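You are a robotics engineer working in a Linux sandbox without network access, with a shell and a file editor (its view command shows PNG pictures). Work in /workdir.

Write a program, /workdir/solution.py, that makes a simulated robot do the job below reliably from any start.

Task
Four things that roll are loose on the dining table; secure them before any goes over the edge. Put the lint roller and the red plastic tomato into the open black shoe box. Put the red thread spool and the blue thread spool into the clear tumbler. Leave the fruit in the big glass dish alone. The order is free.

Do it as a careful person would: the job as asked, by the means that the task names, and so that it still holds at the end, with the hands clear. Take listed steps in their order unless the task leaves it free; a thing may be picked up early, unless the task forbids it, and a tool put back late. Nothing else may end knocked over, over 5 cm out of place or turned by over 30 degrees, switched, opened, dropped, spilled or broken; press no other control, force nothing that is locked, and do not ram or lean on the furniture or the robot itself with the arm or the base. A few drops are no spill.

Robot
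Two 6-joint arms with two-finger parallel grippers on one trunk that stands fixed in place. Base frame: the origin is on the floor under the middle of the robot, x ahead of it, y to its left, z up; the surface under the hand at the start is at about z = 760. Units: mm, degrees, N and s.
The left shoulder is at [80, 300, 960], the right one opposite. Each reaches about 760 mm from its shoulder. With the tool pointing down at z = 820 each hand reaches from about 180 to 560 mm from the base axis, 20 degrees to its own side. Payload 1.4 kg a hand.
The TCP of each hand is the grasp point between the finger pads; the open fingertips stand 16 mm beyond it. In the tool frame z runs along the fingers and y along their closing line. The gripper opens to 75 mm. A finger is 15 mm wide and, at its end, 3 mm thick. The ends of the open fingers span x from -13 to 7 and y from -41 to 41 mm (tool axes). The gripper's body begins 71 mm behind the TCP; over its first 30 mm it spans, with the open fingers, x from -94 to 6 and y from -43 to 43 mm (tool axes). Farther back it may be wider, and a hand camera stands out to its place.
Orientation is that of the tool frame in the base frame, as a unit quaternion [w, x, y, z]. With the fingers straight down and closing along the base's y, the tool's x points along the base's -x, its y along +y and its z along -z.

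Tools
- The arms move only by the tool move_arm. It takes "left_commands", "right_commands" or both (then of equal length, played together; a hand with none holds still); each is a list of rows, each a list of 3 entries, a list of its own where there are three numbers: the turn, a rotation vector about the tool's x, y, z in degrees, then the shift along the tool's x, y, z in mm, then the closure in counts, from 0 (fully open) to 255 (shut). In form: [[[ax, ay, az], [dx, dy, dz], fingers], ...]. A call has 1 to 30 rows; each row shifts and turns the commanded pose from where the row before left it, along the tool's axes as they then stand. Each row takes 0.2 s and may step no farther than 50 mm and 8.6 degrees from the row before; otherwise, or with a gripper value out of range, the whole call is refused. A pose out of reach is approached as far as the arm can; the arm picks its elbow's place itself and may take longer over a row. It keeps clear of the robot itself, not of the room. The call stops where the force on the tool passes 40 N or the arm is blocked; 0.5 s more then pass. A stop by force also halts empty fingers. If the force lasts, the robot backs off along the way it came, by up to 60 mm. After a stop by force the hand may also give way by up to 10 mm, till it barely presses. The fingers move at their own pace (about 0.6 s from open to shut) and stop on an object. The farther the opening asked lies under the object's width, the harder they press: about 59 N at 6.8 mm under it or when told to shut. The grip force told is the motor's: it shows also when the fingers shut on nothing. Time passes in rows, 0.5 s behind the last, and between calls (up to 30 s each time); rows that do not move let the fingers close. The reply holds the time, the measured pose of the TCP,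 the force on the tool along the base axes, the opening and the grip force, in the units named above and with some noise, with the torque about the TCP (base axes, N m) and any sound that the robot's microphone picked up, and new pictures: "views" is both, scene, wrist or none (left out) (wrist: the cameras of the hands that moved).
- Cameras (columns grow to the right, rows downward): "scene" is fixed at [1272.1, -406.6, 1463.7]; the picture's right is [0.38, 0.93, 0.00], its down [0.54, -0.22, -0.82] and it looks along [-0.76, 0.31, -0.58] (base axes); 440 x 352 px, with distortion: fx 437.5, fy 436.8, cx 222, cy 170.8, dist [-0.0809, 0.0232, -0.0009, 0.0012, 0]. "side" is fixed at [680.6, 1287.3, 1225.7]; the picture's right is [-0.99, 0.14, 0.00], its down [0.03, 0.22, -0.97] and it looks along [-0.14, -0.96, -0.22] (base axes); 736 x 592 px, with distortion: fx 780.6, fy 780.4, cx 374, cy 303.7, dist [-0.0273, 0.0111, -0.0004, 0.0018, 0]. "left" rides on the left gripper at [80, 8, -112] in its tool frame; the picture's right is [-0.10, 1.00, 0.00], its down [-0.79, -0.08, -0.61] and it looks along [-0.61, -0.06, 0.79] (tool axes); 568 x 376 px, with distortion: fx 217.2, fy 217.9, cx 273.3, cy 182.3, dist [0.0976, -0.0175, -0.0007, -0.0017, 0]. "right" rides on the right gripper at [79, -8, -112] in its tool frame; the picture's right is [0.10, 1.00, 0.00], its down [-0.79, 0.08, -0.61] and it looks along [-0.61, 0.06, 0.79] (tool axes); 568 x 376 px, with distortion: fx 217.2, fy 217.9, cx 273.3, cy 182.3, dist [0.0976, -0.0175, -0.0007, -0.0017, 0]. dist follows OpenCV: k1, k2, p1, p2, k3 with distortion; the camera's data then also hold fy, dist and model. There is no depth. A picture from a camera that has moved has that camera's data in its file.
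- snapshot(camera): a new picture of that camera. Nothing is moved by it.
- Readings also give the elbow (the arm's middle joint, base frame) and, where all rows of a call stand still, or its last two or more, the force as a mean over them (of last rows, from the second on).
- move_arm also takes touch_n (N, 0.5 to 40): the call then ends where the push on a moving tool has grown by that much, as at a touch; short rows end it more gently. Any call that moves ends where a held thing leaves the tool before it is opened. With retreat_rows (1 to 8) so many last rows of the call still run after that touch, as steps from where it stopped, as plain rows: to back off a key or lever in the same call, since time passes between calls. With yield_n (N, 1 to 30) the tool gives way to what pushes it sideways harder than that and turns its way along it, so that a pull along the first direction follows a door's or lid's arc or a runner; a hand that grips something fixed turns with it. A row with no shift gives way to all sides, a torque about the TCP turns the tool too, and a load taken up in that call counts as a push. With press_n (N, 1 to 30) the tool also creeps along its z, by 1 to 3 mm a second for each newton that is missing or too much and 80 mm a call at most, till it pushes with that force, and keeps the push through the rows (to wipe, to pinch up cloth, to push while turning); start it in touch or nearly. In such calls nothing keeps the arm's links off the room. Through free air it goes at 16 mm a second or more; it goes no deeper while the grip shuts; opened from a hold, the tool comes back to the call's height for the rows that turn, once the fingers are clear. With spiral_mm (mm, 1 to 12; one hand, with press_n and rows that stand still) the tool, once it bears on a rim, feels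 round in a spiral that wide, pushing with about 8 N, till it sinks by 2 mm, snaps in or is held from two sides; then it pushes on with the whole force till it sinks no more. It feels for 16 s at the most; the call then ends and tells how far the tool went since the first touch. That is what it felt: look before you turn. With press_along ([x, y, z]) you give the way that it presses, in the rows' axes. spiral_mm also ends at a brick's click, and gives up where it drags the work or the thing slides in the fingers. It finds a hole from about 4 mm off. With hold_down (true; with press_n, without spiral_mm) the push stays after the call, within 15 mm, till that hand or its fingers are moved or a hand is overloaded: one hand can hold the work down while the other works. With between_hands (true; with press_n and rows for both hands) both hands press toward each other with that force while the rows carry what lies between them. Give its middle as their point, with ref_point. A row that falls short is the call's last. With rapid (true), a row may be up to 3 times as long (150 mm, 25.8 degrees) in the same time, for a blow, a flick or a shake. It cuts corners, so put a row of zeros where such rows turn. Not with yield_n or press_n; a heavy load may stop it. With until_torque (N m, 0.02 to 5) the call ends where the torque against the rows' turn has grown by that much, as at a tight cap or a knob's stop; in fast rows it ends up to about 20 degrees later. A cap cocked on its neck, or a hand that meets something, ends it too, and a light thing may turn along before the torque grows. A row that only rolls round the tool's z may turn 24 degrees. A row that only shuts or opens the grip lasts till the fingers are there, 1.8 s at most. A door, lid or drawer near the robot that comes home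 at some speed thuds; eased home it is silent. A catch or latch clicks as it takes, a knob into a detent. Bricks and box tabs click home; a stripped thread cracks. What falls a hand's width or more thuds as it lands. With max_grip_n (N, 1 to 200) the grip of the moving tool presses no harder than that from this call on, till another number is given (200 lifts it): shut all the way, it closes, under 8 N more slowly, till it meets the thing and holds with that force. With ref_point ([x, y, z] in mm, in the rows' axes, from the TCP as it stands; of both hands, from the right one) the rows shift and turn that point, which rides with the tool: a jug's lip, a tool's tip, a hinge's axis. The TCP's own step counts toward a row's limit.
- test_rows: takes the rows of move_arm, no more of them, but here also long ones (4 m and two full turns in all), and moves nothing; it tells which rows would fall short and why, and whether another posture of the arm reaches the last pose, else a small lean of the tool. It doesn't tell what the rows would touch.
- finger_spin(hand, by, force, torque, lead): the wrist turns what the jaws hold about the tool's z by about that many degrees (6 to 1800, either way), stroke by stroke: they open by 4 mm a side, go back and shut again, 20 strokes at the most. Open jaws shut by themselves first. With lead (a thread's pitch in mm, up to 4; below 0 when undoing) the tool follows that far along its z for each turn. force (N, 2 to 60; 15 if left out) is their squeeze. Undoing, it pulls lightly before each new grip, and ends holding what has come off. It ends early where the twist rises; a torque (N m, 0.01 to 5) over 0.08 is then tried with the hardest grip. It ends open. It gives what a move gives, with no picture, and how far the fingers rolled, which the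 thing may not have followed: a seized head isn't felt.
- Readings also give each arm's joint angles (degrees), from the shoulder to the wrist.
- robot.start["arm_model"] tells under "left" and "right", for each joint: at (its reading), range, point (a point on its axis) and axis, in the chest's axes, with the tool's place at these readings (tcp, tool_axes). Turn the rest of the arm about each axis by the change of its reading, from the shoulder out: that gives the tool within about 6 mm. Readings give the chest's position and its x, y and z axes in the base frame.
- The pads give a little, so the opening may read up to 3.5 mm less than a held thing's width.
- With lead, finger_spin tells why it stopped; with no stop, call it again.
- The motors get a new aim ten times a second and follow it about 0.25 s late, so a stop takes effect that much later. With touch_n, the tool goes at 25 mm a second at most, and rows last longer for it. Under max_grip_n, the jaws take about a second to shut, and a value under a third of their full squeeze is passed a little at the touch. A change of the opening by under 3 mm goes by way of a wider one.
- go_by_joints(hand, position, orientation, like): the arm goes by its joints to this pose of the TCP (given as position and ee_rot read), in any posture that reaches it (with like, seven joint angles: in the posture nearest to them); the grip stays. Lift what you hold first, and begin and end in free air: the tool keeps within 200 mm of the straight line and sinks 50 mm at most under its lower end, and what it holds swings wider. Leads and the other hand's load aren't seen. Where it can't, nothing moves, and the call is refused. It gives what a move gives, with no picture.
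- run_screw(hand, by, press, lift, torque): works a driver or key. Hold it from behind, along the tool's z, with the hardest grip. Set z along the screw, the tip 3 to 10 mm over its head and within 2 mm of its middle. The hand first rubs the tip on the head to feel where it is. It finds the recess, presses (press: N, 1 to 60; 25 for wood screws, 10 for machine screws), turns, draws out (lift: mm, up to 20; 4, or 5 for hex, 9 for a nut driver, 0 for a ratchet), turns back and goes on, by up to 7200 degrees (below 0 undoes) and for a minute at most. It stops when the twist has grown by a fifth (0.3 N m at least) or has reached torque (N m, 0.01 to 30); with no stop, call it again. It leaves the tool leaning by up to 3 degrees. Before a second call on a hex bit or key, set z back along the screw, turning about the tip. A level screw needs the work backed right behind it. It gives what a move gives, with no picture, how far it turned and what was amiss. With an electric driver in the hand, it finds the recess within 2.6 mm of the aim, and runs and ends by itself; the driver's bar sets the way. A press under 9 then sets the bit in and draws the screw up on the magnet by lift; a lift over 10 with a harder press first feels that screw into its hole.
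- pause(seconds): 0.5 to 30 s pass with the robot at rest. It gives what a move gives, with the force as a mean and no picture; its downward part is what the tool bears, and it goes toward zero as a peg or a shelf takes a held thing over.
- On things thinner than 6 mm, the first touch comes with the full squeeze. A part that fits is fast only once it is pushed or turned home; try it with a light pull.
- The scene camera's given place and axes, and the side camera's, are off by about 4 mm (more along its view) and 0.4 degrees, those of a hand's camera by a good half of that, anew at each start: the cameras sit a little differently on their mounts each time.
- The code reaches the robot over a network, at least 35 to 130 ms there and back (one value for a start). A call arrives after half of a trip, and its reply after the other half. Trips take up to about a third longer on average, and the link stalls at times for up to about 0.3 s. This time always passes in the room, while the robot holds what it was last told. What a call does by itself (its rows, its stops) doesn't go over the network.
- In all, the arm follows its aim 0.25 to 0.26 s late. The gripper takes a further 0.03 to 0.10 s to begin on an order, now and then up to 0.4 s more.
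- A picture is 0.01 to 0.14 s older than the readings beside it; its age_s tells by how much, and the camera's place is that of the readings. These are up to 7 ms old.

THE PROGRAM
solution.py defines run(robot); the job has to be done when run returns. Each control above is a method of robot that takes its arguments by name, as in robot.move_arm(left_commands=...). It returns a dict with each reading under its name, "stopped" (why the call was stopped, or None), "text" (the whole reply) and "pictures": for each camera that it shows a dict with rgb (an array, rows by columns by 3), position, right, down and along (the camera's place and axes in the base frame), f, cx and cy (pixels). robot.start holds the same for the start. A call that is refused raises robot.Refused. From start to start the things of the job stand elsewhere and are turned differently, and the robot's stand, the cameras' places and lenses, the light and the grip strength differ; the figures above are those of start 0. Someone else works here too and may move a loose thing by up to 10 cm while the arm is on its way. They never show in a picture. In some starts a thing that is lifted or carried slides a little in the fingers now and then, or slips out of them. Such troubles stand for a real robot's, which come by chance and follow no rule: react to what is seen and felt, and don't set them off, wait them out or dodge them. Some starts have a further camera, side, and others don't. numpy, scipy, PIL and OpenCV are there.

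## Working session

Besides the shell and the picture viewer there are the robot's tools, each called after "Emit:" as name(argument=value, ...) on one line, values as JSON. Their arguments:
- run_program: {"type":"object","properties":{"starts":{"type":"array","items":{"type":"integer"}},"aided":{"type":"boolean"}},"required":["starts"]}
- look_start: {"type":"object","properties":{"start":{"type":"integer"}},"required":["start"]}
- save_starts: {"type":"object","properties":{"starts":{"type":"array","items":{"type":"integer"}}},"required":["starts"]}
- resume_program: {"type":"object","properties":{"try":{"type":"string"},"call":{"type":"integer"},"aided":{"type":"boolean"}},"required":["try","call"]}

Start 0 reads:
time_s: 0.0
left_position: [397.9, 302.8, 885.4]
left_ee_rot: [0.002, 0.0, 1.0, 0.003]
left_contact_force: [-0.5, 0.5, 0.0]
left_wrist_torque: [0.0, 0.01, 0.01]
left_gripper_width: 75.0
left_finger_force: 0.1
left_joint angles: [-0.3, 26.7, 0.0, 93.1, 59.9, 90.3, -0.3]
left_elbow: [199.0, 300.9, 1196.2]
right_position: [397.6, -302.3, 884.4]
right_ee_rot: [0.002, -0.001, 1.0, -0.002]
right_contact_force: [1.1, -1.0, -0.2]
right_wrist_torque: [-0.03, 0.01, 0.03]
right_gripper_width: 75.0
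right_finger_force: 0.0
right_joint angles: [-0.2, 26.8, 0.0, 93.3, 59.8, 90.3, -0.3]
right_elbow: [199.0, -301.1, 1195.9]
chest position: [0.1, 0.1, 960.1]
chest axes: [[1.0, 0.0, 0.0], [0.0, 1.0, 0.0], [0.0, 0.0, 1.0]]
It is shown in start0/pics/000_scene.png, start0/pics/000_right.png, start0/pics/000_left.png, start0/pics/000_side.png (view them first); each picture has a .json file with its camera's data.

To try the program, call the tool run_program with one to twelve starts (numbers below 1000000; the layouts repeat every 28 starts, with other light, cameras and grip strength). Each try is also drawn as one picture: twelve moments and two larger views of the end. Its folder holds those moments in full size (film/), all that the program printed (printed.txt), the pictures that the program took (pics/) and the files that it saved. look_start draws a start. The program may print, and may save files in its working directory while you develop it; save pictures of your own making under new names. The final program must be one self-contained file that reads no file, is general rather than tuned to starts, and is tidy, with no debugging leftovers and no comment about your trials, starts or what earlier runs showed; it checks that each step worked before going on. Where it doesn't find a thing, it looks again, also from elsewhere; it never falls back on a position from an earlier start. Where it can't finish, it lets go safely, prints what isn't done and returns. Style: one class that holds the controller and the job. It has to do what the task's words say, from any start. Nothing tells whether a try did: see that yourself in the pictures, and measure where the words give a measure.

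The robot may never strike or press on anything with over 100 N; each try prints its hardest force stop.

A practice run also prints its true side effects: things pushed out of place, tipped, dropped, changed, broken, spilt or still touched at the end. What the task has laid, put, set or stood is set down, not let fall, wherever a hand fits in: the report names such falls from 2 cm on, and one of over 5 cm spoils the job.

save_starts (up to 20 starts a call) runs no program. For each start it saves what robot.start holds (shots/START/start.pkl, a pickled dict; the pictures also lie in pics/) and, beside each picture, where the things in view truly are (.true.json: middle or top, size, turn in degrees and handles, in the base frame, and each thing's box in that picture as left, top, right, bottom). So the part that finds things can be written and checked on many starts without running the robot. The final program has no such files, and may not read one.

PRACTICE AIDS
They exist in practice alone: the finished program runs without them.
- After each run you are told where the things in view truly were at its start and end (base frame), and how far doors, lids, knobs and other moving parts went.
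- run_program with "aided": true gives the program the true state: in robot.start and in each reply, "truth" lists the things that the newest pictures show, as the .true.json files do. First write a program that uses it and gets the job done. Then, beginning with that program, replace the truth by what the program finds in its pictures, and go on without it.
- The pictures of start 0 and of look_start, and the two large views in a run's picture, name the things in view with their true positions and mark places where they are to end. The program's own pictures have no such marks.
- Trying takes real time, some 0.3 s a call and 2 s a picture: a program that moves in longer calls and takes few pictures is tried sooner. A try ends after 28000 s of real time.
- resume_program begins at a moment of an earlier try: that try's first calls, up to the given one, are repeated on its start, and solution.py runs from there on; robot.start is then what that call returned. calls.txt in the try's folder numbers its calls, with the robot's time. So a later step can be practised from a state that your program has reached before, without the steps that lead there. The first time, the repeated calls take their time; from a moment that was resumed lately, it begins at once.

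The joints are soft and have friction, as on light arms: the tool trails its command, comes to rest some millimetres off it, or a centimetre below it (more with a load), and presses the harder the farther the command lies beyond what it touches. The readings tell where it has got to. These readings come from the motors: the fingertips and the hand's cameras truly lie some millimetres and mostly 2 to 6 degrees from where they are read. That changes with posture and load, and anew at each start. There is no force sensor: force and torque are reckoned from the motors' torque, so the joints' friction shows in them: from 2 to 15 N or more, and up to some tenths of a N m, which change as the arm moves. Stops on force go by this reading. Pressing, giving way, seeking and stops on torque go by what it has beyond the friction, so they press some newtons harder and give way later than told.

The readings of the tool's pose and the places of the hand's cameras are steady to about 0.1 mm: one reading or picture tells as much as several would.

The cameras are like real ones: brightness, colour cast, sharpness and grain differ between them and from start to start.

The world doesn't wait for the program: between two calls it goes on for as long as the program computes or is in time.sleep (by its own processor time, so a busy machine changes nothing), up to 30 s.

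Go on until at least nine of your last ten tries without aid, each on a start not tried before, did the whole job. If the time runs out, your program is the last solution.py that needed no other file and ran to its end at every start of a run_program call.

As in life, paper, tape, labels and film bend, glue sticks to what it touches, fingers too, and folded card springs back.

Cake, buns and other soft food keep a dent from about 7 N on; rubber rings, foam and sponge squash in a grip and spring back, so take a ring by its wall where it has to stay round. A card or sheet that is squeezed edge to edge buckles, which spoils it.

```bash
cd /workdir; ls -laR . | head -60; nproc; free -g; python3 -V; python3 -c "import cv2, scipy, numpy; print(cv2.__version__, scipy.__version__, numpy.__version__)"; pip list 2>/dev/null
```

```text
.:
total 16
drwxr-xr-x  4 agent agent 4096 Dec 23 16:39 .
drwxr-xr-x 22 root  root  4096 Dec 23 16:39 ..
drwxr-xr-x  2 agent agent 4096 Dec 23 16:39 pics
drwxr-xr-x  3 agent agent 4096 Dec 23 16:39 start0

./pics:
total 8
drwxr-xr-x 2 agent agent 4096 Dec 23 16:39 .
drwxr-xr-x 4 agent agent 4096 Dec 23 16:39 ..

./start0:
total 12
drwxr-xr-x 3 agent agent 4096 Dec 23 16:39 .
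drwxr-xr-x 4 agent agent 4096 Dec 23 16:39 ..
drwxr-xr-x 2 agent agent 4096 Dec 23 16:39 pics

./start0/pics:
total 1308
drwxr-xr-x 2 agent agent   4096 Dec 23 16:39 .
drwxr-xr-x 3 agent agent   4096 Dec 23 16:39 ..
-rw-r--r-- 1 agent agent    275 Jan  1  1970 000_left.json
-rw-r--r-- 1 agent agent 267679 Jan  1  1970 000_left.png
-rw-r--r-- 1 agent agent    276 Jan  1  1970 000_right.json
-rw-r--r-- 1 agent agent 285835 Jan  1  1970 000_right.png
-rw-r--r-- 1 agent agent    275 Jan  1  1970 000_scene.json
-rw-r--r-- 1 agent agent 212198 Jan  1  1970 000_scene.png
-rw-r--r-- 1 agent agent    275 Jan  1  1970 000_side.json
-rw-r--r-- 1 agent agent 543316 Jan  1  1970 000_side.png
2
               total        used        free      shared  buff/cache   available
Mem:               3           0           3           0           0           3
Swap:              0           0           0
Python 3.13.15
4.12.0 1.16.1 2.3.5
```

View /workdir/start0/pics/000_scene.png

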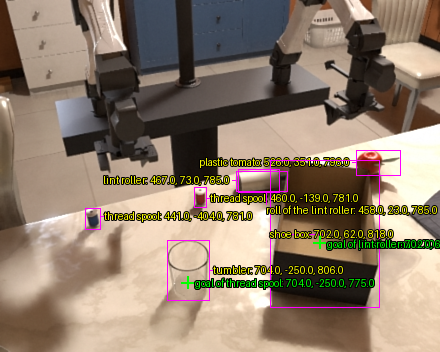

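View /workdir/start0/pics/000_right.png

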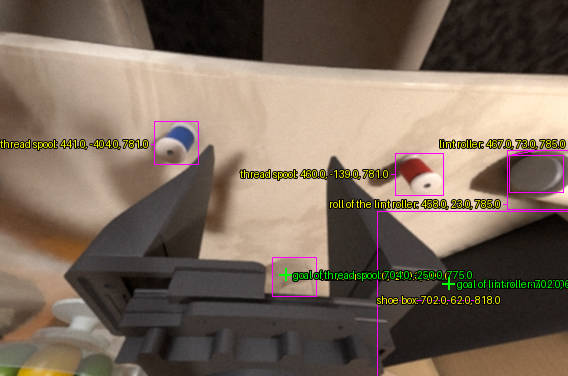

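View /workdir/start0/pics/000_left.png

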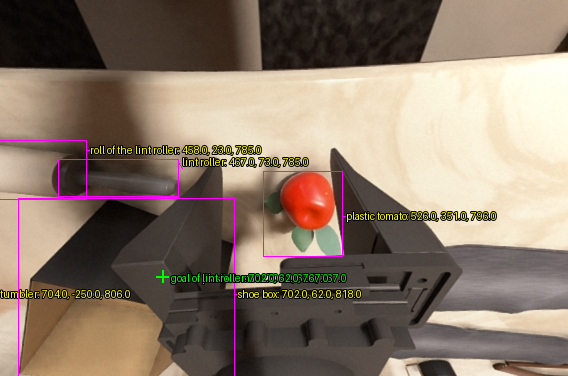

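View /workdir/start0/pics/000_side.png

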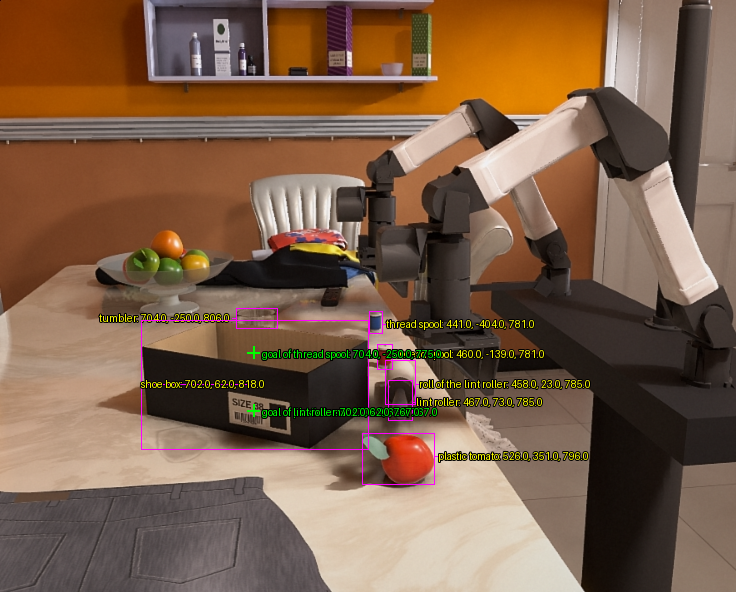

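Emit:
save_starts(starts=[0,1,2,3,4,5,6,7,8,9,10,11,12,13,14,15,16,17,18,19])

```text
shots/0: start.pkl, pics/000_scene.true.json, pics/000_right.true.json, pics/000_left.true.json, pics/000_side.true.json
shots/1: start.pkl, pics/000_scene.true.json, pics/000_right.true.json, pics/000_left.true.json, pics/000_side.true.json
shots/2: start.pkl, pics/000_scene.true.json, pics/000_right.true.json, pics/000_left.true.json, pics/000_side.true.json
shots/3: start.pkl, pics/000_scene.true.json, pics/000_right.true.json, pics/000_left.true.json, pics/000_side.true.json
shots/4: start.pkl, pics/000_scene.true.json, pics/000_right.true.json, pics/000_left.true.json, pics/000_side.true.json
shots/5: start.pkl, pics/000_scene.true.json, pics/000_right.true.json, pics/000_left.true.json, pics/000_side.true.json
shots/6: start.pkl, pics/000_scene.true.json, pics/000_right.true.json, pics/000_left.true.json, pics/000_side.true.json
shots/7: start.pkl, pics/000_scene.true.json, pics/000_right.true.json, pics/000_left.true.json, pics/000_side.true.json
shots/8: start.pkl, pics/000_scene.true.json, pics/000_right.true.json, pics/000_left.true.json, pics/000_side.true.json
shots/9: start.pkl, pics/000_scene.true.json, pics/000_right.true.json, pics/000_left.true.json, pics/000_side.true.json
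shots/10: start.pkl, pics/000_scene.true.json, pics/000_right.true.json, pics/000_left.true.json, pics/000_side.true.json
shots/11: start.pkl, pics/000_scene.true.json, pics/000_right.true.json, pics/000_left.true.json, pics/000_side.true.json
shots/12: start.pkl, pics/000_scene.true.json, pics/000_right.true.json, pics/000_left.true.json, pics/000_side.true.json
shots/13: start.pkl, pics/000_scene.true.json, pics/000_right.true.json, pics/000_left.true.json, pics/000_side.true.json
shots/14: start.pkl, pics/000_scene.true.json, pics/000_right.true.json, pics/000_left.true.json, pics/000_side.true.json
shots/15: start.pkl, pics/000_scene.true.json, pics/000_right.true.json, pics/000_left.true.json, pics/000_side.true.json
shots/16: start.pkl, pics/000_scene.true.json, pics/000_right.true.json, pics/000_left.true.json, pics/000_side.true.json
shots/17: start.pkl, pics/000_scene.true.json, pics/000_right.true.json, pics/000_left.true.json, pics/000_side.true.json
shots/18: start.pkl, pics/000_scene.true.json, pics/000_right.true.json, pics/000_left.true.json, pics/000_side.true.json
shots/19: start.pkl, pics/000_scene.true.json, pics/000_right.true.json, pics/000_left.true.json, pics/000_side.true.json
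```

```bash
cd /workdir; cat start0/pics/*.json
```

```text
{"position": [318.4, 309.3, 998.2], "right": [0.0972, 0.9952, 0.0051], "down": [0.7841, -0.0797, 0.6154], "along": [0.613, -0.0558, -0.7881], "f": 217.2, "cx": 273.3, "cy": 182.3, "fy": 217.9, "dist": [0.0976, -0.0175, -0.0007, -0.0017, 0], "model": "radial", "age_s": 0.031}{"position": [318.6, -310.2, 997.1], "right": [-0.0997, 0.995, -0.0065], "down": [0.7843, 0.0827, 0.6149], "along": [0.6123, 0.0562, -0.7886], "f": 217.2, "cx": 273.3, "cy": 182.3, "fy": 217.9, "dist": [0.0976, -0.0175, -0.0007, -0.0017, 0], "model": "radial", "age_s": 0.033}{"position": [1272.1, -406.6, 1463.7], "right": [0.3774, 0.9261, 0.0], "down": [0.5352, -0.2181, -0.8161], "along": [-0.7558, 0.308, -0.5779], "f": 437.5, "cx": 222.0, "cy": 170.8, "fy": 436.8, "dist": [-0.0809, 0.0232, -0.0009, 0.0012, 0], "model": "radial", "age_s": 0.048}{"position": [680.6, 1287.3, 1225.7], "right": [-0.9897, 0.1431, 0.0], "down": [0.032, 0.2215, -0.9746], "along": [-0.1394, -0.9646, -0.2238], "f": 780.6, "cx": 374.0, "cy": 303.7, "fy": 780.4, "dist": [-0.0273, 0.0111, -0.0004, 0.0018, 0], "model": "radial", "age_s": 0.044}
```

Emit:
save_starts(starts=[20,21,22,23,24,25,26,27,28,29,30,31,32,33,34,35,36,37,38,39])

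```text
shots/20: start.pkl, pics/000_scene.true.json, pics/000_right.true.json, pics/000_left.true.json, pics/000_side.true.json
shots/21: start.pkl, pics/000_scene.true.json, pics/000_right.true.json, pics/000_left.true.json, pics/000_side.true.json
shots/22: start.pkl, pics/000_scene.true.json, pics/000_right.true.json, pics/000_left.true.json, pics/000_side.true.json
shots/23: start.pkl, pics/000_scene.true.json, pics/000_right.true.json, pics/000_left.true.json, pics/000_side.true.json
shots/24: start.pkl, pics/000_scene.true.json, pics/000_right.true.json, pics/000_left.true.json, pics/000_side.true.json
shots/25: start.pkl, pics/000_scene.true.json, pics/000_right.true.json, pics/000_left.true.json, pics/000_side.true.json
shots/26: start.pkl, pics/000_scene.true.json, pics/000_right.true.json, pics/000_left.true.json, pics/000_side.true.json
shots/27: start.pkl, pics/000_scene.true.json, pics/000_right.true.json, pics/000_left.true.json, pics/000_side.true.json
shots/28: start.pkl, pics/000_scene.true.json, pics/000_right.true.json, pics/000_left.true.json, pics/000_side.true.json
shots/29: start.pkl, pics/000_scene.true.json, pics/000_right.true.json, pics/000_left.true.json, pics/000_side.true.json
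shots/30: start.pkl, pics/000_scene.true.json, pics/000_right.true.json, pics/000_left.true.json, pics/000_side.true.json
shots/31: start.pkl, pics/000_scene.true.json, pics/000_right.true.json, pics/000_left.true.json, pics/000_side.true.json
shots/32: start.pkl, pics/000_scene.true.json, pics/000_right.true.json, pics/000_left.true.json, pics/000_side.true.json
shots/33: start.pkl, pics/000_scene.true.json, pics/000_right.true.json, pics/000_left.true.json, pics/000_side.true.json
shots/34: start.pkl, pics/000_scene.true.json, pics/000_right.true.json, pics/000_left.true.json, pics/000_side.true.json
shots/35: start.pkl, pics/000_scene.true.json, pics/000_right.true.json, pics/000_left.true.json, pics/000_side.true.json
shots/36: start.pkl, pics/000_scene.true.json, pics/000_right.true.json, pics/000_left.true.json, pics/000_side.true.json
shots/37: start.pkl, pics/000_scene.true.json, pics/000_right.true.json, pics/000_left.true.json, pics/000_side.true.json
shots/38: start.pkl, pics/000_scene.true.json, pics/000_right.true.json, pics/000_left.true.json, pics/000_side.true.json
shots/39: start.pkl, pics/000_scene.true.json, pics/000_right.true.json, pics/000_left.true.json, pics/000_side.true.json
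```

```bash
cd /workdir; ls -la shots/0 shots/0/pics; cat shots/0/pics/000_scene.true.json; python3 -c "
import pickle, pprint
d=pickle.load(open('shots/0/start.pkl','rb'))
for k,v in d.items():
    if k=='pictures':
        for c,p in v.items():
            print(c,{a:(b if a!='rgb' else b.shape) for a,b in p.items()})
    else: print(k, ':', v)
"
```

```text
shots/0:
total 3000
drwxr-xr-x  3 agent agent    4096 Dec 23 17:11 .
drwxr-xr-x 42 agent agent    4096 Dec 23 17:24 ..
drwxr-xr-x  2 agent agent    4096 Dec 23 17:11 pics
-rw-r--r--  1 agent agent 3058703 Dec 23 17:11 start.pkl

shots/0/pics:
total 1344
drwxr-xr-x 2 agent agent   4096 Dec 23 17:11 .
drwxr-xr-x 3 agent agent   4096 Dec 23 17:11 ..
-rw-r--r-- 1 agent agent    275 Jan  1  1970 000_left.json
-rw-r--r-- 1 agent agent 271522 Jan  1  1970 000_left.png
-rw-r--r-- 1 agent agent   1207 Jan  1  1970 000_left.true.json
-rw-r--r-- 1 agent agent    276 Jan  1  1970 000_right.json
-rw-r--r-- 1 agent agent 292211 Jan  1  1970 000_right.png
-rw-r--r-- 1 agent agent   1240 Jan  1  1970 000_right.true.json
-rw-r--r-- 1 agent agent    275 Jan  1  1970 000_scene.json
-rw-r--r-- 1 agent agent 203458 Jan  1  1970 000_scene.png
-rw-r--r-- 1 agent agent   1268 Jan  1  1970 000_scene.true.json
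-rw-r--r-- 1 agent agent    275 Jan  1  1970 000_side.json
-rw-r--r-- 1 agent agent 558966 Jan  1  1970 000_side.png
-rw-r--r-- 1 agent agent   1269 Jan  1  1970 000_side.true.json
{"time_s": 0.0, "things": [{"name": "thread spool", "centre": [460.0, -139.0, 781.0], "size": [28.0, 28.0, 43.0], "yaw": 123.0, "tilt": 0, "foot_top_z": [760.0, 803.0], "box": [194, 187, 206, 207]}, {"name": "tumbler", "centre": [704.0, -250.0, 806.0], "size": [80.0, 78.0, 92.0], "yaw": -129.0, "tilt": 0, "foot_top_z": [760.0, 852.0], "box": [167, 240, 209, 300]}, {"name": "thread spool", "centre": [441.0, -404.0, 781.0], "size": [28.0, 28.0, 43.0], "yaw": -144.0, "tilt": 0, "foot_top_z": [760.0, 803.0], "box": [85, 208, 100, 229]}, {"name": "plastic tomato", "centre": [526.0, 351.0, 796.0], "size": [87.0, 113.0, 74.0], "yaw": 134.0, "tilt": 4, "foot_top_z": [754.0, 839.0], "box": [356, 150, 400, 175]}, {"name": "shoe box", "centre": [702.0, 62.0, 818.0], "size": [311.0, 191.0, 116.0], "yaw": 146.0, "tilt": 0, "foot_top_z": [760.0, 876.0], "box": [270, 160, 379, 307]}, {"name": "lint roller", "centre": [467.0, 73.0, 785.0], "size": [216.0, 40.0, 40.0], "yaw": -100.0, "tilt": 0, "foot_top_z": [765.0, 805.0], "box": [236, 171, 287, 191]}, {"name": "roll of the lint roller", "centre": [458.0, 23.0, 785.0], "moves": "turns", "axis": [-0.17, -0.98, 0.0], "pivot": [458.0, 23.0, 785.0], "now": 0.0, "shut_open": [0.0, 360.0], "box": [238, 169, 279, 192]}]}stopped : None
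text : time_s: 0.0
left_position: [397.9, 302.8, 885.4]
left_ee_rot: [0.002, 0.0, 1.0, 0.003]
left_contact_force: [-0.5, 0.5, 0.0]
left_wrist_torque: [0.0, 0.01, 0.01]
left_gripper_width: 75.0
left_finger_force: 0.1
left_joint angles: [-0.3, 26.7, 0.0, 93.1, 59.9, 90.3, -0.3]
left_elbow: [199.0, 300.9, 1196.2]
right_position: [397.6, -302.3, 884.4]
right_ee_rot: [0.002, -0.001, 1.0, -0.002]
right_contact_force: [1.1, -1.0, -0.2]
right_wrist_torque: [-0.03, 0.01, 0.03]
right_gripper_width: 75.0
right_finger_force: 0.0
right_joint angles: [-0.2, 26.8, 0.0, 93.3, 59.8, 90.3, -0.3]
right_elbow: [199.0, -301.1, 1195.9]
chest position: [0.1, 0.1, 960.1]
chest axes: [[1.0, 0.0, 0.0], [0.0, 1.0, 0.0], [0.0, 0.0, 1.0]]
time_s : 0.0
left_position : [397.9, 302.8, 885.4]
left_ee_rot : [0.002, 0.0, 1.0, 0.003]
left_contact_force : [-0.5, 0.5, 0.0]
left_wrist_torque : [0.0, 0.01, 0.01]
left_gripper_width : 75.0
left_finger_force : 0.1
left_joint angles : [-0.3, 26.7, 0.0, 93.1, 59.9, 90.3, -0.3]
left_elbow : [199.0, 300.9, 1196.2]
right_position : [397.6, -302.3, 884.4]
right_ee_rot : [0.002, -0.001, 1.0, -0.002]
right_contact_force : [1.1, -1.0, -0.2]
right_wrist_torque : [-0.03, 0.01, 0.03]
right_gripper_width : 75.0
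right_finger_force : 0.0
right_joint angles : [-0.2, 26.8, 0.0, 93.3, 59.8, 90.3, -0.3]
right_elbow : [199.0, -301.1, 1195.9]
chest position : [0.1, 0.1, 960.1]
chest axes : [[1.0, 0.0, 0.0], [0.0, 1.0, 0.0], [0.0, 0.0, 1.0]]
scene {'position': array([1272.1, -406.6, 1463.7]), 'right': array([0.3774, 0.9261, 0.    ]), 'down': array([ 0.5352, -0.2181, -0.8161]), 'along': array([-0.7558,  0.308 , -0.5779]), 'f': 437.5, 'cx': 222.0, 'cy': 170.8, 'fy': 436.8, 'dist': array([-0.0809,  0.0232, -0.0009,  0.0012,  0.    ]), 'model': 'radial', 'age_s': 0.048, 'rgb': (352, 440, 3)}
right {'position': array([ 318.6, -310.2,  997.1]), 'right': array([-0.0997,  0.995 , -0.0065]), 'down': array([0.7843, 0.0827, 0.6149]), 'along': array([ 0.6123,  0.0562, -0.7886]), 'f': 217.2, 'cx': 273.3, 'cy': 182.3, 'fy': 217.9, 'dist': array([ 0.0976, -0.0175, -0.0007, -0.0017,  0.    ]), 'model': 'radial', 'age_s': 0.033, 'rgb': (376, 568, 3)}
left {'position': array([318.4, 309.3, 998.2]), 'right': array([0.0972, 0.9952, 0.0051]), 'down': array([ 0.7841, -0.0797,  0.6154]), 'along': array([ 0.613 , -0.0558, -0.7881]), 'f': 217.2, 'cx': 273.3, 'cy': 182.3, 'fy': 217.9, 'dist': array([ 0.0976, -0.0175, -0.0007, -0.0017,  0.    ]), 'model': 'radial', 'age_s': 0.031, 'rgb': (376, 568, 3)}
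side {'position': array([ 680.6, 1287.3, 1225.7]), 'right': array([-0.9897,  0.1431,  0.    ]), 'down': array([ 0.032 ,  0.2215, -0.9746]), 'along': array([-0.1394, -0.9646, -0.2238]), 'f': 780.6, 'cx': 374.0, 'cy': 303.7, 'fy': 780.4, 'dist': array([-0.0273,  0.0111, -0.0004,  0.0018,  0.    ]), 'model': 'radial', 'age_s': 0.044, 'rgb': (592, 736, 3)}
arm_model : {'left': {'at': [-0.26, 26.73, 0.0, 93.14, 59.93, 90.34, -0.31], 'range': [[-148.0, 173.0], [-88.0, 118.0], [0.0, 0.0], [2.0, 175.0], [-88.0, 88.0], [2.0, 178.0], [-118.0, 118.0]], 'point': [[60.0, 300.0, -40.9], [80.0, 300.1, 0.0], [80.0, 300.1, 0.0], [198.7, 300.6, 235.8], [441.1, 301.7, 165.8], [480.8, 301.9, 92.0], [441.5, 302.0, 56.5]], 'axis': [[0.0, 0.0, -1.0], [-0.0046, 1.0, 0.0], [0.0, 0.0, 0.0], [-0.0046, 1.0, 0.0], [-0.0046, 1.0, 0.0], [1.0, 0.0046, 0.0035], [-0.0034, -0.0059, 1.0]], 'slides': [False, False, False, False, False, False, False], 'tcp': [397.9, 302.8, -74.6], 'tool_axes': [[-1.0, 0.0008, -0.0034], [0.0008, 1.0, 0.0059], [0.0034, 0.0059, -1.0]]}, 'right': {'at': [-0.22, 26.77, 0.0, 93.28, 59.79, 90.27, -0.28], 'range': [[-148.0, 173.0], [-88.0, 118.0], [0.0, 0.0], [2.0, 175.0], [-88.0, 88.0], [2.0, 178.0], [-118.0, 118.0]], 'point': [[60.0, -300.0, -40.9], [80.0, -300.1, 0.0], [80.0, -300.1, 0.0], [198.9, -300.5, 235.7], [441.0, -301.4, 165.0], [480.7, -301.6, 91.1], [441.3, -301.6, 55.7]], 'axis': [[0.0, 0.0, 1.0], [0.0038, 1.0, 0.0], [0.0, 0.0, 0.0], [0.0038, 1.0, 0.0], [0.0038, 1.0, 0.0], [-1.0, 0.0038, -0.0028], [0.0028, -0.0047, -1.0]], 'slides': [False, False, False, False, False, False, False], 'tcp': [397.7, -302.3, -75.5], 'tool_axes': [[-1.0, -0.0011, -0.0028], [-0.0011, 1.0, -0.0048], [0.0028, -0.0047, -1.0]]}}
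```

```bash
cd /workdir; mkdir -p dev; cat > dev/summ.py <<'E'
import pickle, json, glob, numpy as np, cv2
for s in range(40):
    d=pickle.load(open(f'shots/{s}/start.pkl','rb'))
    th={}
    T=json.load(open(f'shots/{s}/pics/000_scene.true.json'))['things']
    print(s, list(d['pictures']), d['left_position'], d['right_position'], 'scene', d['pictures']['scene']['position'], d['pictures']['scene']['f'], d['pictures']['scene']['rgb'].shape)
    for t in sorted(T,key=lambda t:t['name']):
        if 'size' in t: print('    ',t['name'],t['centre'],t['size'],t['yaw'],t['tilt'],t['foot_top_z'])
        else: print('    ',t['name'],t['centre'],t['axis'])
E
python3 dev/summ.py | head -230
```

```text
0 ['scene', 'right', 'left', 'side'] [397.9, 302.8, 885.4] [397.6, -302.3, 884.4] scene [1272.1 -406.6 1463.7] 437.5 (352, 440, 3)
     lint roller [467.0, 73.0, 785.0] [216.0, 40.0, 40.0] -100.0 0 [765.0, 805.0]
     plastic tomato [526.0, 351.0, 796.0] [87.0, 113.0, 74.0] 134.0 4 [754.0, 839.0]
     roll of the lint roller [458.0, 23.0, 785.0] [-0.17, -0.98, 0.0]
     shoe box [702.0, 62.0, 818.0] [311.0, 191.0, 116.0] 146.0 0 [760.0, 876.0]
     thread spool [460.0, -139.0, 781.0] [28.0, 28.0, 43.0] 123.0 0 [760.0, 803.0]
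     thread spool [441.0, -404.0, 781.0] [28.0, 28.0, 43.0] -144.0 0 [760.0, 803.0]
     tumbler [704.0, -250.0, 806.0] [80.0, 78.0, 92.0] -129.0 0 [760.0, 852.0]
1 ['scene', 'right', 'left', 'side'] [398.2, 303.1, 885.1] [396.0, -303.3, 884.4] scene [ 886.9 -429.9 1666.3] 341.9 (352, 440, 3)
     lint roller [383.0, 101.0, 785.0] [216.0, 40.0, 40.0] -75.0 0 [765.0, 805.0]
     plastic tomato [444.0, 404.0, 796.0] [87.0, 113.0, 74.0] -11.0 4 [754.0, 839.0]
     remote control [460.0, -690.0, 769.0] [46.0, 175.0, 17.0] -10.0 0 [760.0, 777.0]
     roll of the lint roller [396.0, 52.0, 785.0] [0.25, -0.97, 0.0]
     shoe box [678.0, 74.0, 818.0] [311.0, 191.0, 116.0] -155.0 0 [760.0, 876.0]
     thread spool [451.0, -57.0, 781.0] [28.0, 28.0, 43.0] 84.0 0 [760.0, 803.0]
     thread spool [439.0, -124.0, 781.0] [28.0, 28.0, 43.0] 63.0 0 [760.0, 803.0]
     tumbler [519.0, -331.0, 806.0] [80.0, 78.0, 92.0] 164.0 0 [760.0, 852.0]
2 ['scene', 'right', 'left', 'side'] [393.8, 300.1, 887.0] [398.3, -299.0, 884.4] scene [ 821.3  550.6 1635.7] 363.0 (352, 440, 3)
     lint roller [454.0, 56.0, 785.0] [216.0, 40.0, 40.0] 141.0 0 [765.0, 805.0]
     plastic tomato [480.0, 361.0, 796.0] [87.0, 113.0, 74.0] -102.0 4 [754.0, 839.0]
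     roll of the lint roller [414.0, 88.0, 785.0] [-0.78, 0.63, 0.0]
     shoe box [710.0, -17.0, 818.0] [311.0, 191.0, 116.0] 88.0 0 [760.0, 876.0]
     thread spool [454.0, -326.0, 781.0] [28.0, 28.0, 43.0] -78.0 0 [760.0, 803.0]
     thread spool [582.0, -359.0, 781.0] [28.0, 28.0, 43.0] 177.0 0 [760.0, 803.0]
     tumbler [528.0, -217.0, 806.0] [80.0, 78.0, 92.0] -10.0 0 [760.0, 852.0]
3 ['scene', 'right', 'left', 'side'] [397.9, 297.0, 885.3] [398.9, -300.7, 884.4] scene [ 781.3  710.  1610.7] 349.7 (352, 440, 3)
     lint roller [501.0, 136.0, 785.0] [216.0, 40.0, 40.0] -63.0 0 [765.0, 805.0]
     plastic tomato [478.0, 370.0, 796.0] [87.0, 113.0, 74.0] 89.0 4 [754.0, 839.0]
     remote control [560.0, -640.0, 769.0] [46.0, 175.0, 17.0] -10.0 0 [760.0, 777.0]
     roll of the lint roller [524.0, 91.0, 785.0] [0.46, -0.89, 0.0]
     shoe box [771.0, 29.0, 818.0] [311.0, 191.0, 116.0] 3.0 0 [760.0, 876.0]
     thread spool [553.0, -27.0, 781.0] [28.0, 28.0, 43.0] 87.0 0 [760.0, 803.0]
     thread spool [534.0, -310.0, 781.0] [28.0, 28.0, 43.0] -155.0 0 [760.0, 803.0]
     tumbler [735.0, -166.0, 806.0] [80.0, 78.0, 92.0] 22.0 0 [760.0, 852.0]
4 ['scene', 'right', 'left', 'side'] [398.8, 303.2, 885.8] [397.7, -300.9, 884.5] scene [ 831.6  573.6 1706.4] 363.6 (352, 440, 3)
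     lint roller [438.0, 60.0, 785.0] [216.0, 40.0, 40.0] 83.0 0 [765.0, 805.0]
     plastic tomato [492.0, 448.0, 796.0] [87.0, 113.0, 74.0] -18.0 4 [754.0, 839.0]
     remote control [510.0, -640.0, 769.0] [46.0, 175.0, 17.0] -10.0 0 [760.0, 777.0]
     roll of the lint roller [445.0, 111.0, 785.0] [0.13, 0.99, 0.0]
     shoe box [686.0, 131.0, 818.0] [311.0, 191.0, 116.0] 12.0 0 [760.0, 876.0]
     thread spool [556.0, -133.0, 781.0] [28.0, 28.0, 43.0] -136.0 0 [760.0, 803.0]
     thread spool [444.0, -216.0, 781.0] [28.0, 28.0, 43.0] -70.0 0 [760.0, 803.0]
     tumbler [656.0, -266.0, 806.0] [80.0, 78.0, 92.0] -174.0 0 [760.0, 852.0]
5 ['scene', 'right', 'left', 'side'] [397.9, 300.9, 885.5] [398.5, -300.6, 884.8] scene [1009.7  588.3 1486.4] 395.8 (352, 440, 3)
     lint roller [484.0, 91.0, 785.0] [216.0, 40.0, 40.0] 109.0 0 [765.0, 805.0]
     plastic tomato [578.0, 310.0, 796.0] [87.0, 113.0, 74.0] 162.0 4 [754.0, 839.0]
     remote control [560.0, -690.0, 769.0] [46.0, 175.0, 17.0] -10.0 0 [760.0, 777.0]
     roll of the lint roller [467.0, 139.0, 785.0] [-0.33, 0.94, 0.0]
     shoe box [722.0, 94.0, 818.0] [311.0, 191.0, 116.0] -9.0 0 [760.0, 876.0]
     thread spool [550.0, -75.0, 781.0] [28.0, 28.0, 43.0] 157.0 0 [760.0, 803.0]
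     thread spool [539.0, -317.0, 781.0] [28.0, 28.0, 43.0] 137.0 0 [760.0, 803.0]
     tumbler [746.0, -221.0, 806.0] [80.0, 78.0, 92.0] -43.0 0 [760.0, 852.0]
6 ['scene', 'right', 'left', 'side'] [395.1, 297.6, 889.2] [398.0, -301.1, 884.5] scene [1007.   548.4 1498.4] 386.7 (352, 440, 3)
     lint roller [479.0, 99.0, 785.0] [216.0, 40.0, 40.0] -99.0 0 [765.0, 805.0]
     plastic tomato [532.0, 357.0, 796.0] [87.0, 113.0, 74.0] 170.0 4 [754.0, 839.0]
     remote control [510.0, -690.0, 769.0] [46.0, 175.0, 17.0] -10.0 0 [760.0, 777.0]
     roll of the lint roller [471.0, 49.0, 785.0] [-0.16, -0.99, 0.0]
     shoe box [704.0, 46.0, 818.0] [311.0, 191.0, 116.0] 179.0 0 [760.0, 876.0]
     thread spool [453.0, -62.0, 781.0] [28.0, 28.0, 43.0] 130.0 0 [760.0, 803.0]
     thread spool [599.0, -280.0, 781.0] [28.0, 28.0, 43.0] 178.0 0 [760.0, 803.0]
     tumbler [695.0, -197.0, 806.0] [80.0, 78.0, 92.0] 74.0 0 [760.0, 852.0]
7 ['scene', 'right', 'left', 'side'] [395.9, 302.7, 884.7] [398.6, -297.5, 884.4] scene [ 905.4  577.9 1570.9] 346.0 (352, 440, 3)
     lint roller [466.0, -31.0, 785.0] [216.0, 40.0, 40.0] -88.0 0 [765.0, 805.0]
     plastic tomato [500.0, 316.0, 796.0] [87.0, 113.0, 74.0] -81.0 4 [754.0, 839.0]
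     roll of the lint roller [467.0, -82.0, 785.0] [0.03, -1.0, 0.0]
     shoe box [708.0, -31.0, 818.0] [311.0, 191.0, 116.0] 158.0 0 [760.0, 876.0]
     thread spool [446.0, -179.0, 781.0] [28.0, 28.0, 43.0] -146.0 0 [760.0, 803.0]
     thread spool [565.0, -378.0, 781.0] [28.0, 28.0, 43.0] 63.0 0 [760.0, 803.0]
     tumbler [448.0, -286.0, 806.0] [80.0, 78.0, 92.0] 19.0 0 [760.0, 852.0]
8 ['scene', 'right', 'left', 'side'] [398.2, 297.7, 885.3] [398.5, -299.4, 884.5] scene [ 885.8 -666.4 1414.6] 446.6 (352, 440, 3)
     lint roller [438.0, 30.0, 785.0] [216.0, 40.0, 40.0] 126.0 0 [765.0, 805.0]
     plastic tomato [453.0, 232.0, 796.0] [87.0, 113.0, 74.0] 113.0 4 [754.0, 839.0]
     roll of the lint roller [408.0, 71.0, 785.0] [-0.59, 0.81, 0.0]
     shoe box [710.0, 55.0, 818.0] [311.0, 191.0, 116.0] 178.0 0 [760.0, 876.0]
     thread spool [488.0, -119.0, 781.0] [28.0, 28.0, 43.0] -67.0 0 [760.0, 803.0]
     thread spool [443.0, -220.0, 781.0] [28.0, 28.0, 43.0] -165.0 0 [760.0, 803.0]
     tumbler [571.0, -147.0, 806.0] [80.0, 78.0, 92.0] 101.0 0 [760.0, 852.0]
9 ['scene', 'right', 'left', 'side'] [396.7, 303.1, 885.2] [397.7, -300.8, 884.7] scene [ 929.7  650.1 1506.4] 360.3 (352, 440, 3)
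     lint roller [385.0, 81.0, 785.0] [216.0, 40.0, 40.0] 88.0 0 [765.0, 805.0]
     plastic tomato [414.0, 414.0, 796.0] [87.0, 113.0, 74.0] 2.0 4 [754.0, 839.0]
     remote control [460.0, -690.0, 769.0] [46.0, 175.0, 17.0] -10.0 0 [760.0, 777.0]
     roll of the lint roller [387.0, 132.0, 785.0] [0.03, 1.0, 0.0]
     shoe box [591.0, 19.0, 818.0] [311.0, 191.0, 116.0] 174.0 0 [760.0, 876.0]
     thread spool [383.0, -175.0, 781.0] [28.0, 28.0, 43.0] -94.0 0 [760.0, 803.0]
     thread spool [422.0, -355.0, 781.0] [28.0, 28.0, 43.0] 37.0 0 [760.0, 803.0]
     tumbler [563.0, -195.0, 806.0] [80.0, 78.0, 92.0] -101.0 0 [760.0, 852.0]
10 ['scene', 'right', 'left', 'side'] [398.9, 300.4, 885.2] [397.9, -303.0, 884.5] scene [ 834.1 -559.4 1722.1] 348.3 (352, 440, 3)
     lint roller [523.0, -42.0, 785.0] [216.0, 40.0, 40.0] -76.0 0 [765.0, 805.0]
     plastic tomato [569.0, 293.0, 796.0] [87.0, 113.0, 74.0] 91.0 4 [754.0, 839.0]
     roll of the lint roller [536.0, -91.0, 785.0] [0.25, -0.97, 0.0]
     shoe box [767.0, -37.0, 818.0] [311.0, 191.0, 116.0] 18.0 0 [760.0, 876.0]
     thread spool [497.0, -231.0, 781.0] [28.0, 28.0, 43.0] 73.0 0 [760.0, 803.0]
     thread spool [590.0, -410.0, 781.0] [28.0, 28.0, 43.0] 108.0 0 [760.0, 803.0]
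     tumbler [597.0, -253.0, 806.0] [80.0, 78.0, 92.0] 103.0 0 [760.0, 852.0]
11 ['scene', 'right', 'left', 'side'] [397.6, 297.9, 886.2] [397.3, -300.7, 884.7] scene [ 509.8  712.9 1625.3] 326.9 (352, 440, 3)
     lint roller [542.0, 158.0, 785.0] [216.0, 40.0, 40.0] -88.0 0 [765.0, 805.0]
     plastic tomato [428.0, 383.0, 796.0] [87.0, 113.0, 74.0] -151.0 4 [754.0, 839.0]
     remote control [510.0, -640.0, 769.0] [46.0, 175.0, 17.0] -10.0 0 [760.0, 777.0]
     roll of the lint roller [544.0, 107.0, 785.0] [0.04, -1.0, 0.0]
     shoe box [755.0, 141.0, 818.0] [311.0, 191.0, 116.0] -126.0 0 [760.0, 876.0]
     thread spool [493.0, -61.0, 781.0] [28.0, 28.0, 43.0] 8.0 0 [760.0, 803.0]
     thread spool [526.0, -126.0, 781.0] [28.0, 28.0, 43.0] 19.0 0 [760.0, 803.0]
     tumbler [660.0, -158.0, 806.0] [80.0, 78.0, 92.0] 152.0 0 [760.0, 852.0]
12 ['scene', 'right', 'left', 'side'] [396.8, 296.7, 886.0] [398.2, -299.8, 884.5] scene [ 916.8 -280.2 1651.3] 352.0 (352, 440, 3)
     lint roller [416.0, 7.0, 785.0] [216.0, 40.0, 40.0] -110.0 0 [765.0, 805.0]
     plastic tomato [495.0, 411.0, 796.0] [87.0, 113.0, 74.0] -154.0 4 [754.0, 839.0]
     remote control [460.0, -690.0, 769.0] [46.0, 175.0, 17.0] -10.0 0 [760.0, 777.0]
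     roll of the lint roller [399.0, -41.0, 785.0] [-0.34, -0.94, 0.0]
     shoe box [636.0, 16.0, 818.0] [311.0, 191.0, 116.0] 67.0 0 [760.0, 876.0]
     thread spool [448.0, -189.0, 781.0] [28.0, 28.0, 43.0] -33.0 0 [760.0, 803.0]
     thread spool [395.0, -155.0, 781.0] [28.0, 28.0, 43.0] 52.0 0 [760.0, 803.0]
     tumbler [502.0, -277.0, 806.0] [80.0, 78.0, 92.0] -109.0 0 [760.0, 852.0]
13 ['scene', 'right', 'left', 'side'] [397.4, 299.6, 885.7] [398.4, -300.1, 884.4] scene [1545.9  336.1 1627.4] 446.6 (352, 440, 3)
     lint roller [449.0, 120.0, 785.0] [216.0, 40.0, 40.0] -107.0 0 [765.0, 805.0]
     plastic tomato [485.0, 374.0, 796.0] [87.0, 113.0, 74.0] -77.0 4 [754.0, 839.0]
     remote control [510.0, -690.0, 769.0] [46.0, 175.0, 17.0] -10.0 0 [760.0, 777.0]
     roll of the lint roller [434.0, 71.0, 785.0] [-0.3, -0.95, 0.0]
     shoe box [696.0, 67.0, 818.0] [311.0, 191.0, 116.0] -175.0 0 [760.0, 876.0]
     thread spool [455.0, -173.0, 781.0] [28.0, 28.0, 43.0] -77.0 0 [760.0, 803.0]
     thread spool [512.0, -286.0, 781.0] [28.0, 28.0, 43.0] -139.0 0 [760.0, 803.0]
     tumbler [585.0, -189.0, 806.0] [80.0, 78.0, 92.0] -78.0 0 [760.0, 852.0]
14 ['scene', 'right', 'left', 'side'] [398.0, 301.1, 886.0] [397.7, -302.7, 884.6] scene [ 755.4  608.6 1743.9] 355.8 (352, 440, 3)
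     lint roller [432.0, 16.0, 785.0] [216.0, 40.0, 40.0] -47.0 0 [765.0, 805.0]
     plastic tomato [439.0, 449.0, 796.0] [87.0, 113.0, 74.0] -132.0 4 [754.0, 839.0]
     remote control [510.0, -690.0, 769.0] [46.0, 175.0, 17.0] -10.0 0 [760.0, 777.0]
     roll of the lint roller [467.0, -21.0, 785.0] [0.69, -0.73, 0.0]
     shoe box [718.0, 118.0, 818.0] [311.0, 191.0, 116.0] -53.0 0 [760.0, 876.0]
     thread spool [450.0, -173.0, 781.0] [28.0, 28.0, 43.0] 23.0 0 [760.0, 803.0]
     thread spool [540.0, -381.0, 781.0] [28.0, 28.0, 43.0] 113.0 0 [760.0, 803.0]
     tumbler [675.0, -178.0, 806.0] [80.0, 78.0, 92.0] -90.0 0 [760.0, 852.0]
15 ['scene', 'right', 'left', 'side'] [396.2, 300.9, 885.7] [397.8, -302.5, 884.2] scene [1492.   513.5 1646.2] 446.6 (352, 440, 3)
     lint roller [459.0, 19.0, 785.0] [216.0, 40.0, 40.0] 111.0 0 [765.0, 805.0]
     plastic tomato [417.0, 212.0, 796.0] [87.0, 113.0, 74.0] 41.0 4 [754.0, 839.0]
     roll of the lint roller [441.0, 67.0, 785.0] [-0.35, 0.94, 0.0]
     shoe box [729.0, -1.0, 818.0] [311.0, 191.0, 116.0] 171.0 0 [760.0, 876.0]
     thread spool [549.0, -197.0, 781.0] [28.0, 28.0, 43.0] 136.0 0 [760.0, 803.0]
     thread spool [460.0, -414.0, 781.0] [28.0, 28.0, 43.0] 105.0 0 [760.0, 803.0]
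     tumbler [477.0, -281.0, 806.0] [80.0, 78.0, 92.0] -71.0 0 [760.0, 852.0]
16 ['scene', 'right', 'left', 'side'] [397.3, 297.7, 884.7] [396.7, -299.5, 884.2] scene [ 984.8 -533.6 1516.2] 430.7 (352, 440, 3)
     lint roller [439.0, 21.0, 785.0] [216.0, 40.0, 40.0] -133.0 0 [765.0, 805.0]
     plastic tomato [465.0, 489.0, 796.0] [87.0, 113.0, 74.0] -105.0 4 [754.0, 839.0]
     remote control [510.0, -640.0, 769.0] [46.0, 175.0, 17.0] -10.0 0 [760.0, 777.0]
     roll of the lint roller [404.0, -16.0, 785.0] [-0.68, -0.73, 0.0]
     shoe box [755.0, 97.0, 818.0] [311.0, 191.0, 116.0] -167.0 0 [760.0, 876.0]
     thread spool [434.0, -192.0, 781.0] [28.0, 28.0, 43.0] -36.0 0 [760.0, 803.0]
     thread spool [593.0, -131.0, 781.0] [28.0, 28.0, 43.0] -23.0 0 [760.0, 803.0]
     tumbler [685.0, -99.0, 806.0] [80.0, 78.0, 92.0] -22.0 0 [760.0, 852.0]
17 ['scene', 'right', 'left', 'side'] [398.0, 299.5, 885.4] [397.6, -302.7, 884.6] scene [ 573.4  537.2 1609.4] 295.3 (352, 440, 3)
     lint roller [460.0, -16.0, 785.0] [216.0, 40.0, 40.0] 90.0 0 [765.0, 805.0]
     plastic tomato [596.0, 249.0, 796.0] [87.0, 113.0, 74.0] -54.0 4 [754.0, 839.0]
     roll of the lint roller [460.0, 35.0, 785.0] [-0.01, 1.0, 0.0]
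     shoe box [712.0, -31.0, 818.0] [311.0, 191.0, 116.0] -110.0 0 [760.0, 876.0]
     thread spool [554.0, -248.0, 781.0] [28.0, 28.0, 43.0] -141.0 0 [760.0, 803.0]
     thread spool [502.0, -203.0, 781.0] [28.0, 28.0, 43.0] 101.0 0 [760.0, 803.0]
     tumbler [522.0, -375.0, 806.0] [80.0, 78.0, 92.0] 176.0 0 [760.0, 852.0]
18 ['scene', 'right', 'left', 'side'] [396.6, 301.1, 884.9] [398.5, -303.2, 884.2] scene [ 582.3  975.6 1833.5] 408.6 (352, 440, 3)
     lint roller [537.0, 71.0, 785.0] [216.0, 40.0, 40.0] -95.0 0 [765.0, 805.0]
     plastic tomato [521.0, 379.0, 796.0] [87.0, 113.0, 74.0] -169.0 4 [754.0, 839.0]
     remote control [560.0, -690.0, 769.0] [46.0, 175.0, 17.0] -10.0 0 [760.0, 777.0]
     roll of the lint roller [533.0, 20.0, 785.0] [-0.08, -1.0, 0.0]
     shoe box [757.0, 41.0, 818.0] [311.0, 191.0, 116.0] -11.0 0 [760.0, 876.0]
     thread spool [574.0, -117.0, 781.0] [28.0, 28.0, 43.0] -129.0 0 [760.0, 803.0]
     thread spool [511.0, -104.0, 781.0] [28.0, 28.0, 43.0] -150.0 0 [760.0, 803.0]
     tumbler [579.0, -340.0, 806.0] [80.0, 78.0, 92.0] 80.0 0 [760.0, 852.0]
19 ['scene', 'right', 'left', 'side'] [397.0, 297.5, 884.8] [397.2, -302.8, 884.4] scene [1284.1  327.  1516.1] 366.3 (352, 440, 3)
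     lint roller [486.0, 57.0, 785.0] [216.0, 40.0, 40.0] 52.0 0 [765.0, 805.0]
     plastic tomato [489.0, 355.0, 796.0] [87.0, 113.0, 74.0] 41.0 4 [754.0, 839.0]
     remote control [560.0, -690.0, 769.0] [46.0, 175.0, 17.0] -10.0 0 [760.0, 777.0]
     roll of the lint roller [518.0, 97.0, 785.0] [0.62, 0.78, 0.0]
     shoe box [760.0, 75.0, 818.0] [311.0, 191.0, 116.0] -179.0 0 [760.0, 876.0]
     thread spool [518.0, -77.0, 781.0] [28.0, 28.0, 43.0] -179.0 0 [760.0, 803.0]
     thread spool [596.0, -244.0, 781.0] [28.0, 28.0, 43.0] 121.0 0 [760.0, 803.0]
     tumbler [757.0, -290.0, 806.0] [80.0, 78.0, 92.0] 136.0 0 [760.0, 852.0]
20 ['scene', 'right', 'left', 'side'] [393.1, 300.9, 889.8] [398.3, -303.2, 884.4] scene [1273.8  235.  1482.5] 384.3 (352, 440, 3)
     lint roller [497.0, -35.0, 785.0] [216.0, 40.0, 40.0] -67.0 0 [765.0, 805.0]
     plastic tomato [532.0, 343.0, 796.0] [87.0, 113.0, 74.0] -89.0 4 [754.0, 839.0]
     roll of the lint roller [517.0, -82.0, 785.0] [0.39, -0.92, 0.0]
     shoe box [742.0, 64.0, 818.0] [311.0, 191.0, 116.0] 175.0 0 [760.0, 876.0]
     thread spool [480.0, -242.0, 781.0] [28.0, 28.0, 43.0] -113.0 0 [760.0, 803.0]
     thread spool [657.0, -345.0, 781.0] [28.0, 28.0, 43.0] 171.0 0 [760.0, 803.0]
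     tumbler [665.0, -225.0, 806.0] [80.0, 78.0, 92.0] -32.0 0 [760.0, 852.0]
21 ['scene', 'right', 'left', 'side'] [397.0, 302.7, 885.1] [397.7, -299.2, 884.4] scene [1014.4 -160.6 1679.1] 364.0 (352, 440, 3)
     lint roller [420.0, 42.0, 785.0] [216.0, 40.0, 40.0] -82.0 0 [765.0, 805.0]
     plastic tomato [379.0, 284.0, 796.0] [87.0, 113.0, 74.0] 37.0 4 [754.0, 839.0]
     remote control [460.0, -690.0, 769.0] [46.0, 175.0, 17.0] -10.0 0 [760.0, 777.0]
     roll of the lint roller [427.0, -9.0, 785.0] [0.14, -0.99, 0.0]
     shoe box [633.0, 35.0, 818.0] [311.0, 191.0, 116.0] -118.0 0 [760.0, 876.0]
     thread spool [430.0, -223.0, 781.0] [28.0, 28.0, 43.0] 8.0 0 [760.0, 803.0]
     thread spool [472.0, -303.0, 781.0] [28.0, 28.0, 43.0] -76.0 0 [760.0, 803.0]
     tumbler [620.0, -242.0, 806.0] [80.0, 78.0, 92.0] 136.0 0 [760.0, 852.0]
22 ['scene', 'right', 'left', 'side'] [396.2, 302.8, 888.3] [400.0, -300.9, 884.9] scene [1260.2  284.9 1492.4] 407.5 (352, 440, 3)
     lint roller [470.0, 56.0, 785.0] [216.0, 40.0, 40.0] -103.0 0 [765.0, 805.0]
     plastic tomato [532.0, 338.0, 796.0] [87.0, 113.0, 74.0] 66.0 4 [754.0, 839.0]
     roll of the lint roller [459.0, 6.0, 785.0] [-0.22, -0.98, 0.0]
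     shoe box [721.0, 56.0, 818.0] [311.0, 191.0, 116.0] 10.0 0 [760.0, 876.0]
     thread spool [494.0, -214.0, 781.0] [28.0, 28.0, 43.0] -148.0 0 [760.0, 803.0]
     thread spool [558.0, -234.0, 781.0] [28.0, 28.0, 43.0] 85.0 0 [760.0, 803.0]
     tumbler [556.0, -330.0, 806.0] [80.0, 78.0, 92.0] -110.0 0 [760.0, 852.0]
23 ['scene', 'right', 'left', 'side'] [397.5, 300.0, 885.4] [397.2, -302.3, 884.2] scene [ 928.2  606.8 1627.6] 392.3 (352, 440, 3)
     lint roller [507.0, 175.0, 785.0] [216.0, 40.0, 40.0] -88.0 0 [765.0, 805.0]
     plastic tomato [555.0, 421.0, 796.0] [87.0, 113.0, 74.0] -164.0 4 [754.0, 839.0]
     remote control [560.0, -640.0, 769.0] [46.0, 175.0, 17.0] -10.0 0 [760.0, 777.0]
     roll of the lint roller [509.0, 124.0, 785.0] [0.04, -1.0, 0.0]
     shoe box [730.0, 149.0, 818.0] [311.0, 191.0, 116.0] -14.0 0 [760.0, 876.0]
     thread spool [503.0, -78.0, 781.0] [28.0, 28.0, 43.0] -56.0 0 [760.0, 803.0]
     thread spool [515.0, -137.0, 781.0] [28.0, 28.0, 43.0] 83.0 0 [760.0, 803.0]
     tumbler [664.0, -118.0, 806.0] [80.0, 78.0, 92.0] -117.0 0 [760.0, 852.0]
24 ['scene', 'right', 'left', 'side'] [396.8, 300.5, 884.8] [399.4, -299.3, 883.9] scene [1188.   388.1 1438.7] 391.2 (352, 440, 3)
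     lint roller [430.0, 80.0, 785.0] [216.0, 40.0, 40.0] -90.0 0 [765.0, 805.0]
     plastic tomato [547.0, 349.0, 796.0] [87.0, 113.0, 74.0] -49.0 4 [754.0, 839.0]
     remote control [510.0, -690.0, 769.0] [46.0, 175.0, 17.0] -10.0 0 [760.0, 777.0]
     roll of the lint roller [430.0, 29.0, 785.0] [0.0, -1.0, 0.0]
     shoe box [665.0, 56.0, 818.0] [311.0, 191.0, 116.0] -39.0 0 [760.0, 876.0]
     thread spool [475.0, -159.0, 781.0] [28.0, 28.0, 43.0] -82.0 0 [760.0, 803.0]
     thread spool [567.0, -277.0, 781.0] [28.0, 28.0, 43.0] 112.0 0 [760.0, 803.0]
     tumbler [655.0, -242.0, 806.0] [80.0, 78.0, 92.0] -35.0 0 [760.0, 852.0]
25 ['scene', 'right', 'left', 'side'] [397.4, 300.6, 884.6] [395.1, -299.7, 884.2] scene [ 991.3  297.  1672.2] 384.2 (352, 440, 3)
     lint roller [430.0, 30.0, 785.0] [216.0, 40.0, 40.0] -90.0 0 [765.0, 805.0]
     plastic tomato [541.0, 300.0, 796.0] [87.0, 113.0, 74.0] -133.0 4 [754.0, 839.0]
     roll of the lint roller [430.0, -21.0, 785.0] [0.0, -1.0, 0.0]
     shoe box [690.0, -23.0, 818.0] [311.0, 191.0, 116.0] -28.0 0 [760.0, 876.0]
     thread spool [518.0, -225.0, 781.0] [28.0, 28.0, 43.0] 87.0 0 [760.0, 803.0]
     thread spool [472.0, -152.0, 781.0] [28.0, 28.0, 43.0] 154.0 0 [760.0, 803.0]
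     tumbler [498.0, -355.0, 806.0] [80.0, 78.0, 92.0] -171.0 0 [760.0, 852.0]
26 ['scene', 'right', 'left', 'side'] [397.7, 297.5, 885.4] [398.0, -299.5, 884.3] scene [1197.1  772.3 1743.3] 446.6 (352, 440, 3)
     lint roller [447.0, 12.0, 785.0] [216.0, 40.0, 40.0] 90.0 0 [765.0, 805.0]
     plastic tomato [511.0, 346.0, 796.0] [87.0, 113.0, 74.0] -97.0 4 [754.0, 839.0]
     remote control [510.0, -690.0, 769.0] [46.0, 175.0, 17.0] -10.0 0 [760.0, 777.0]
     roll of the lint roller [447.0, 63.0, 785.0] [0.0, 1.0, 0.0]
     shoe box [682.0, -34.0, 818.0] [311.0, 191.0, 116.0] -9.0 0 [760.0, 876.0]
```

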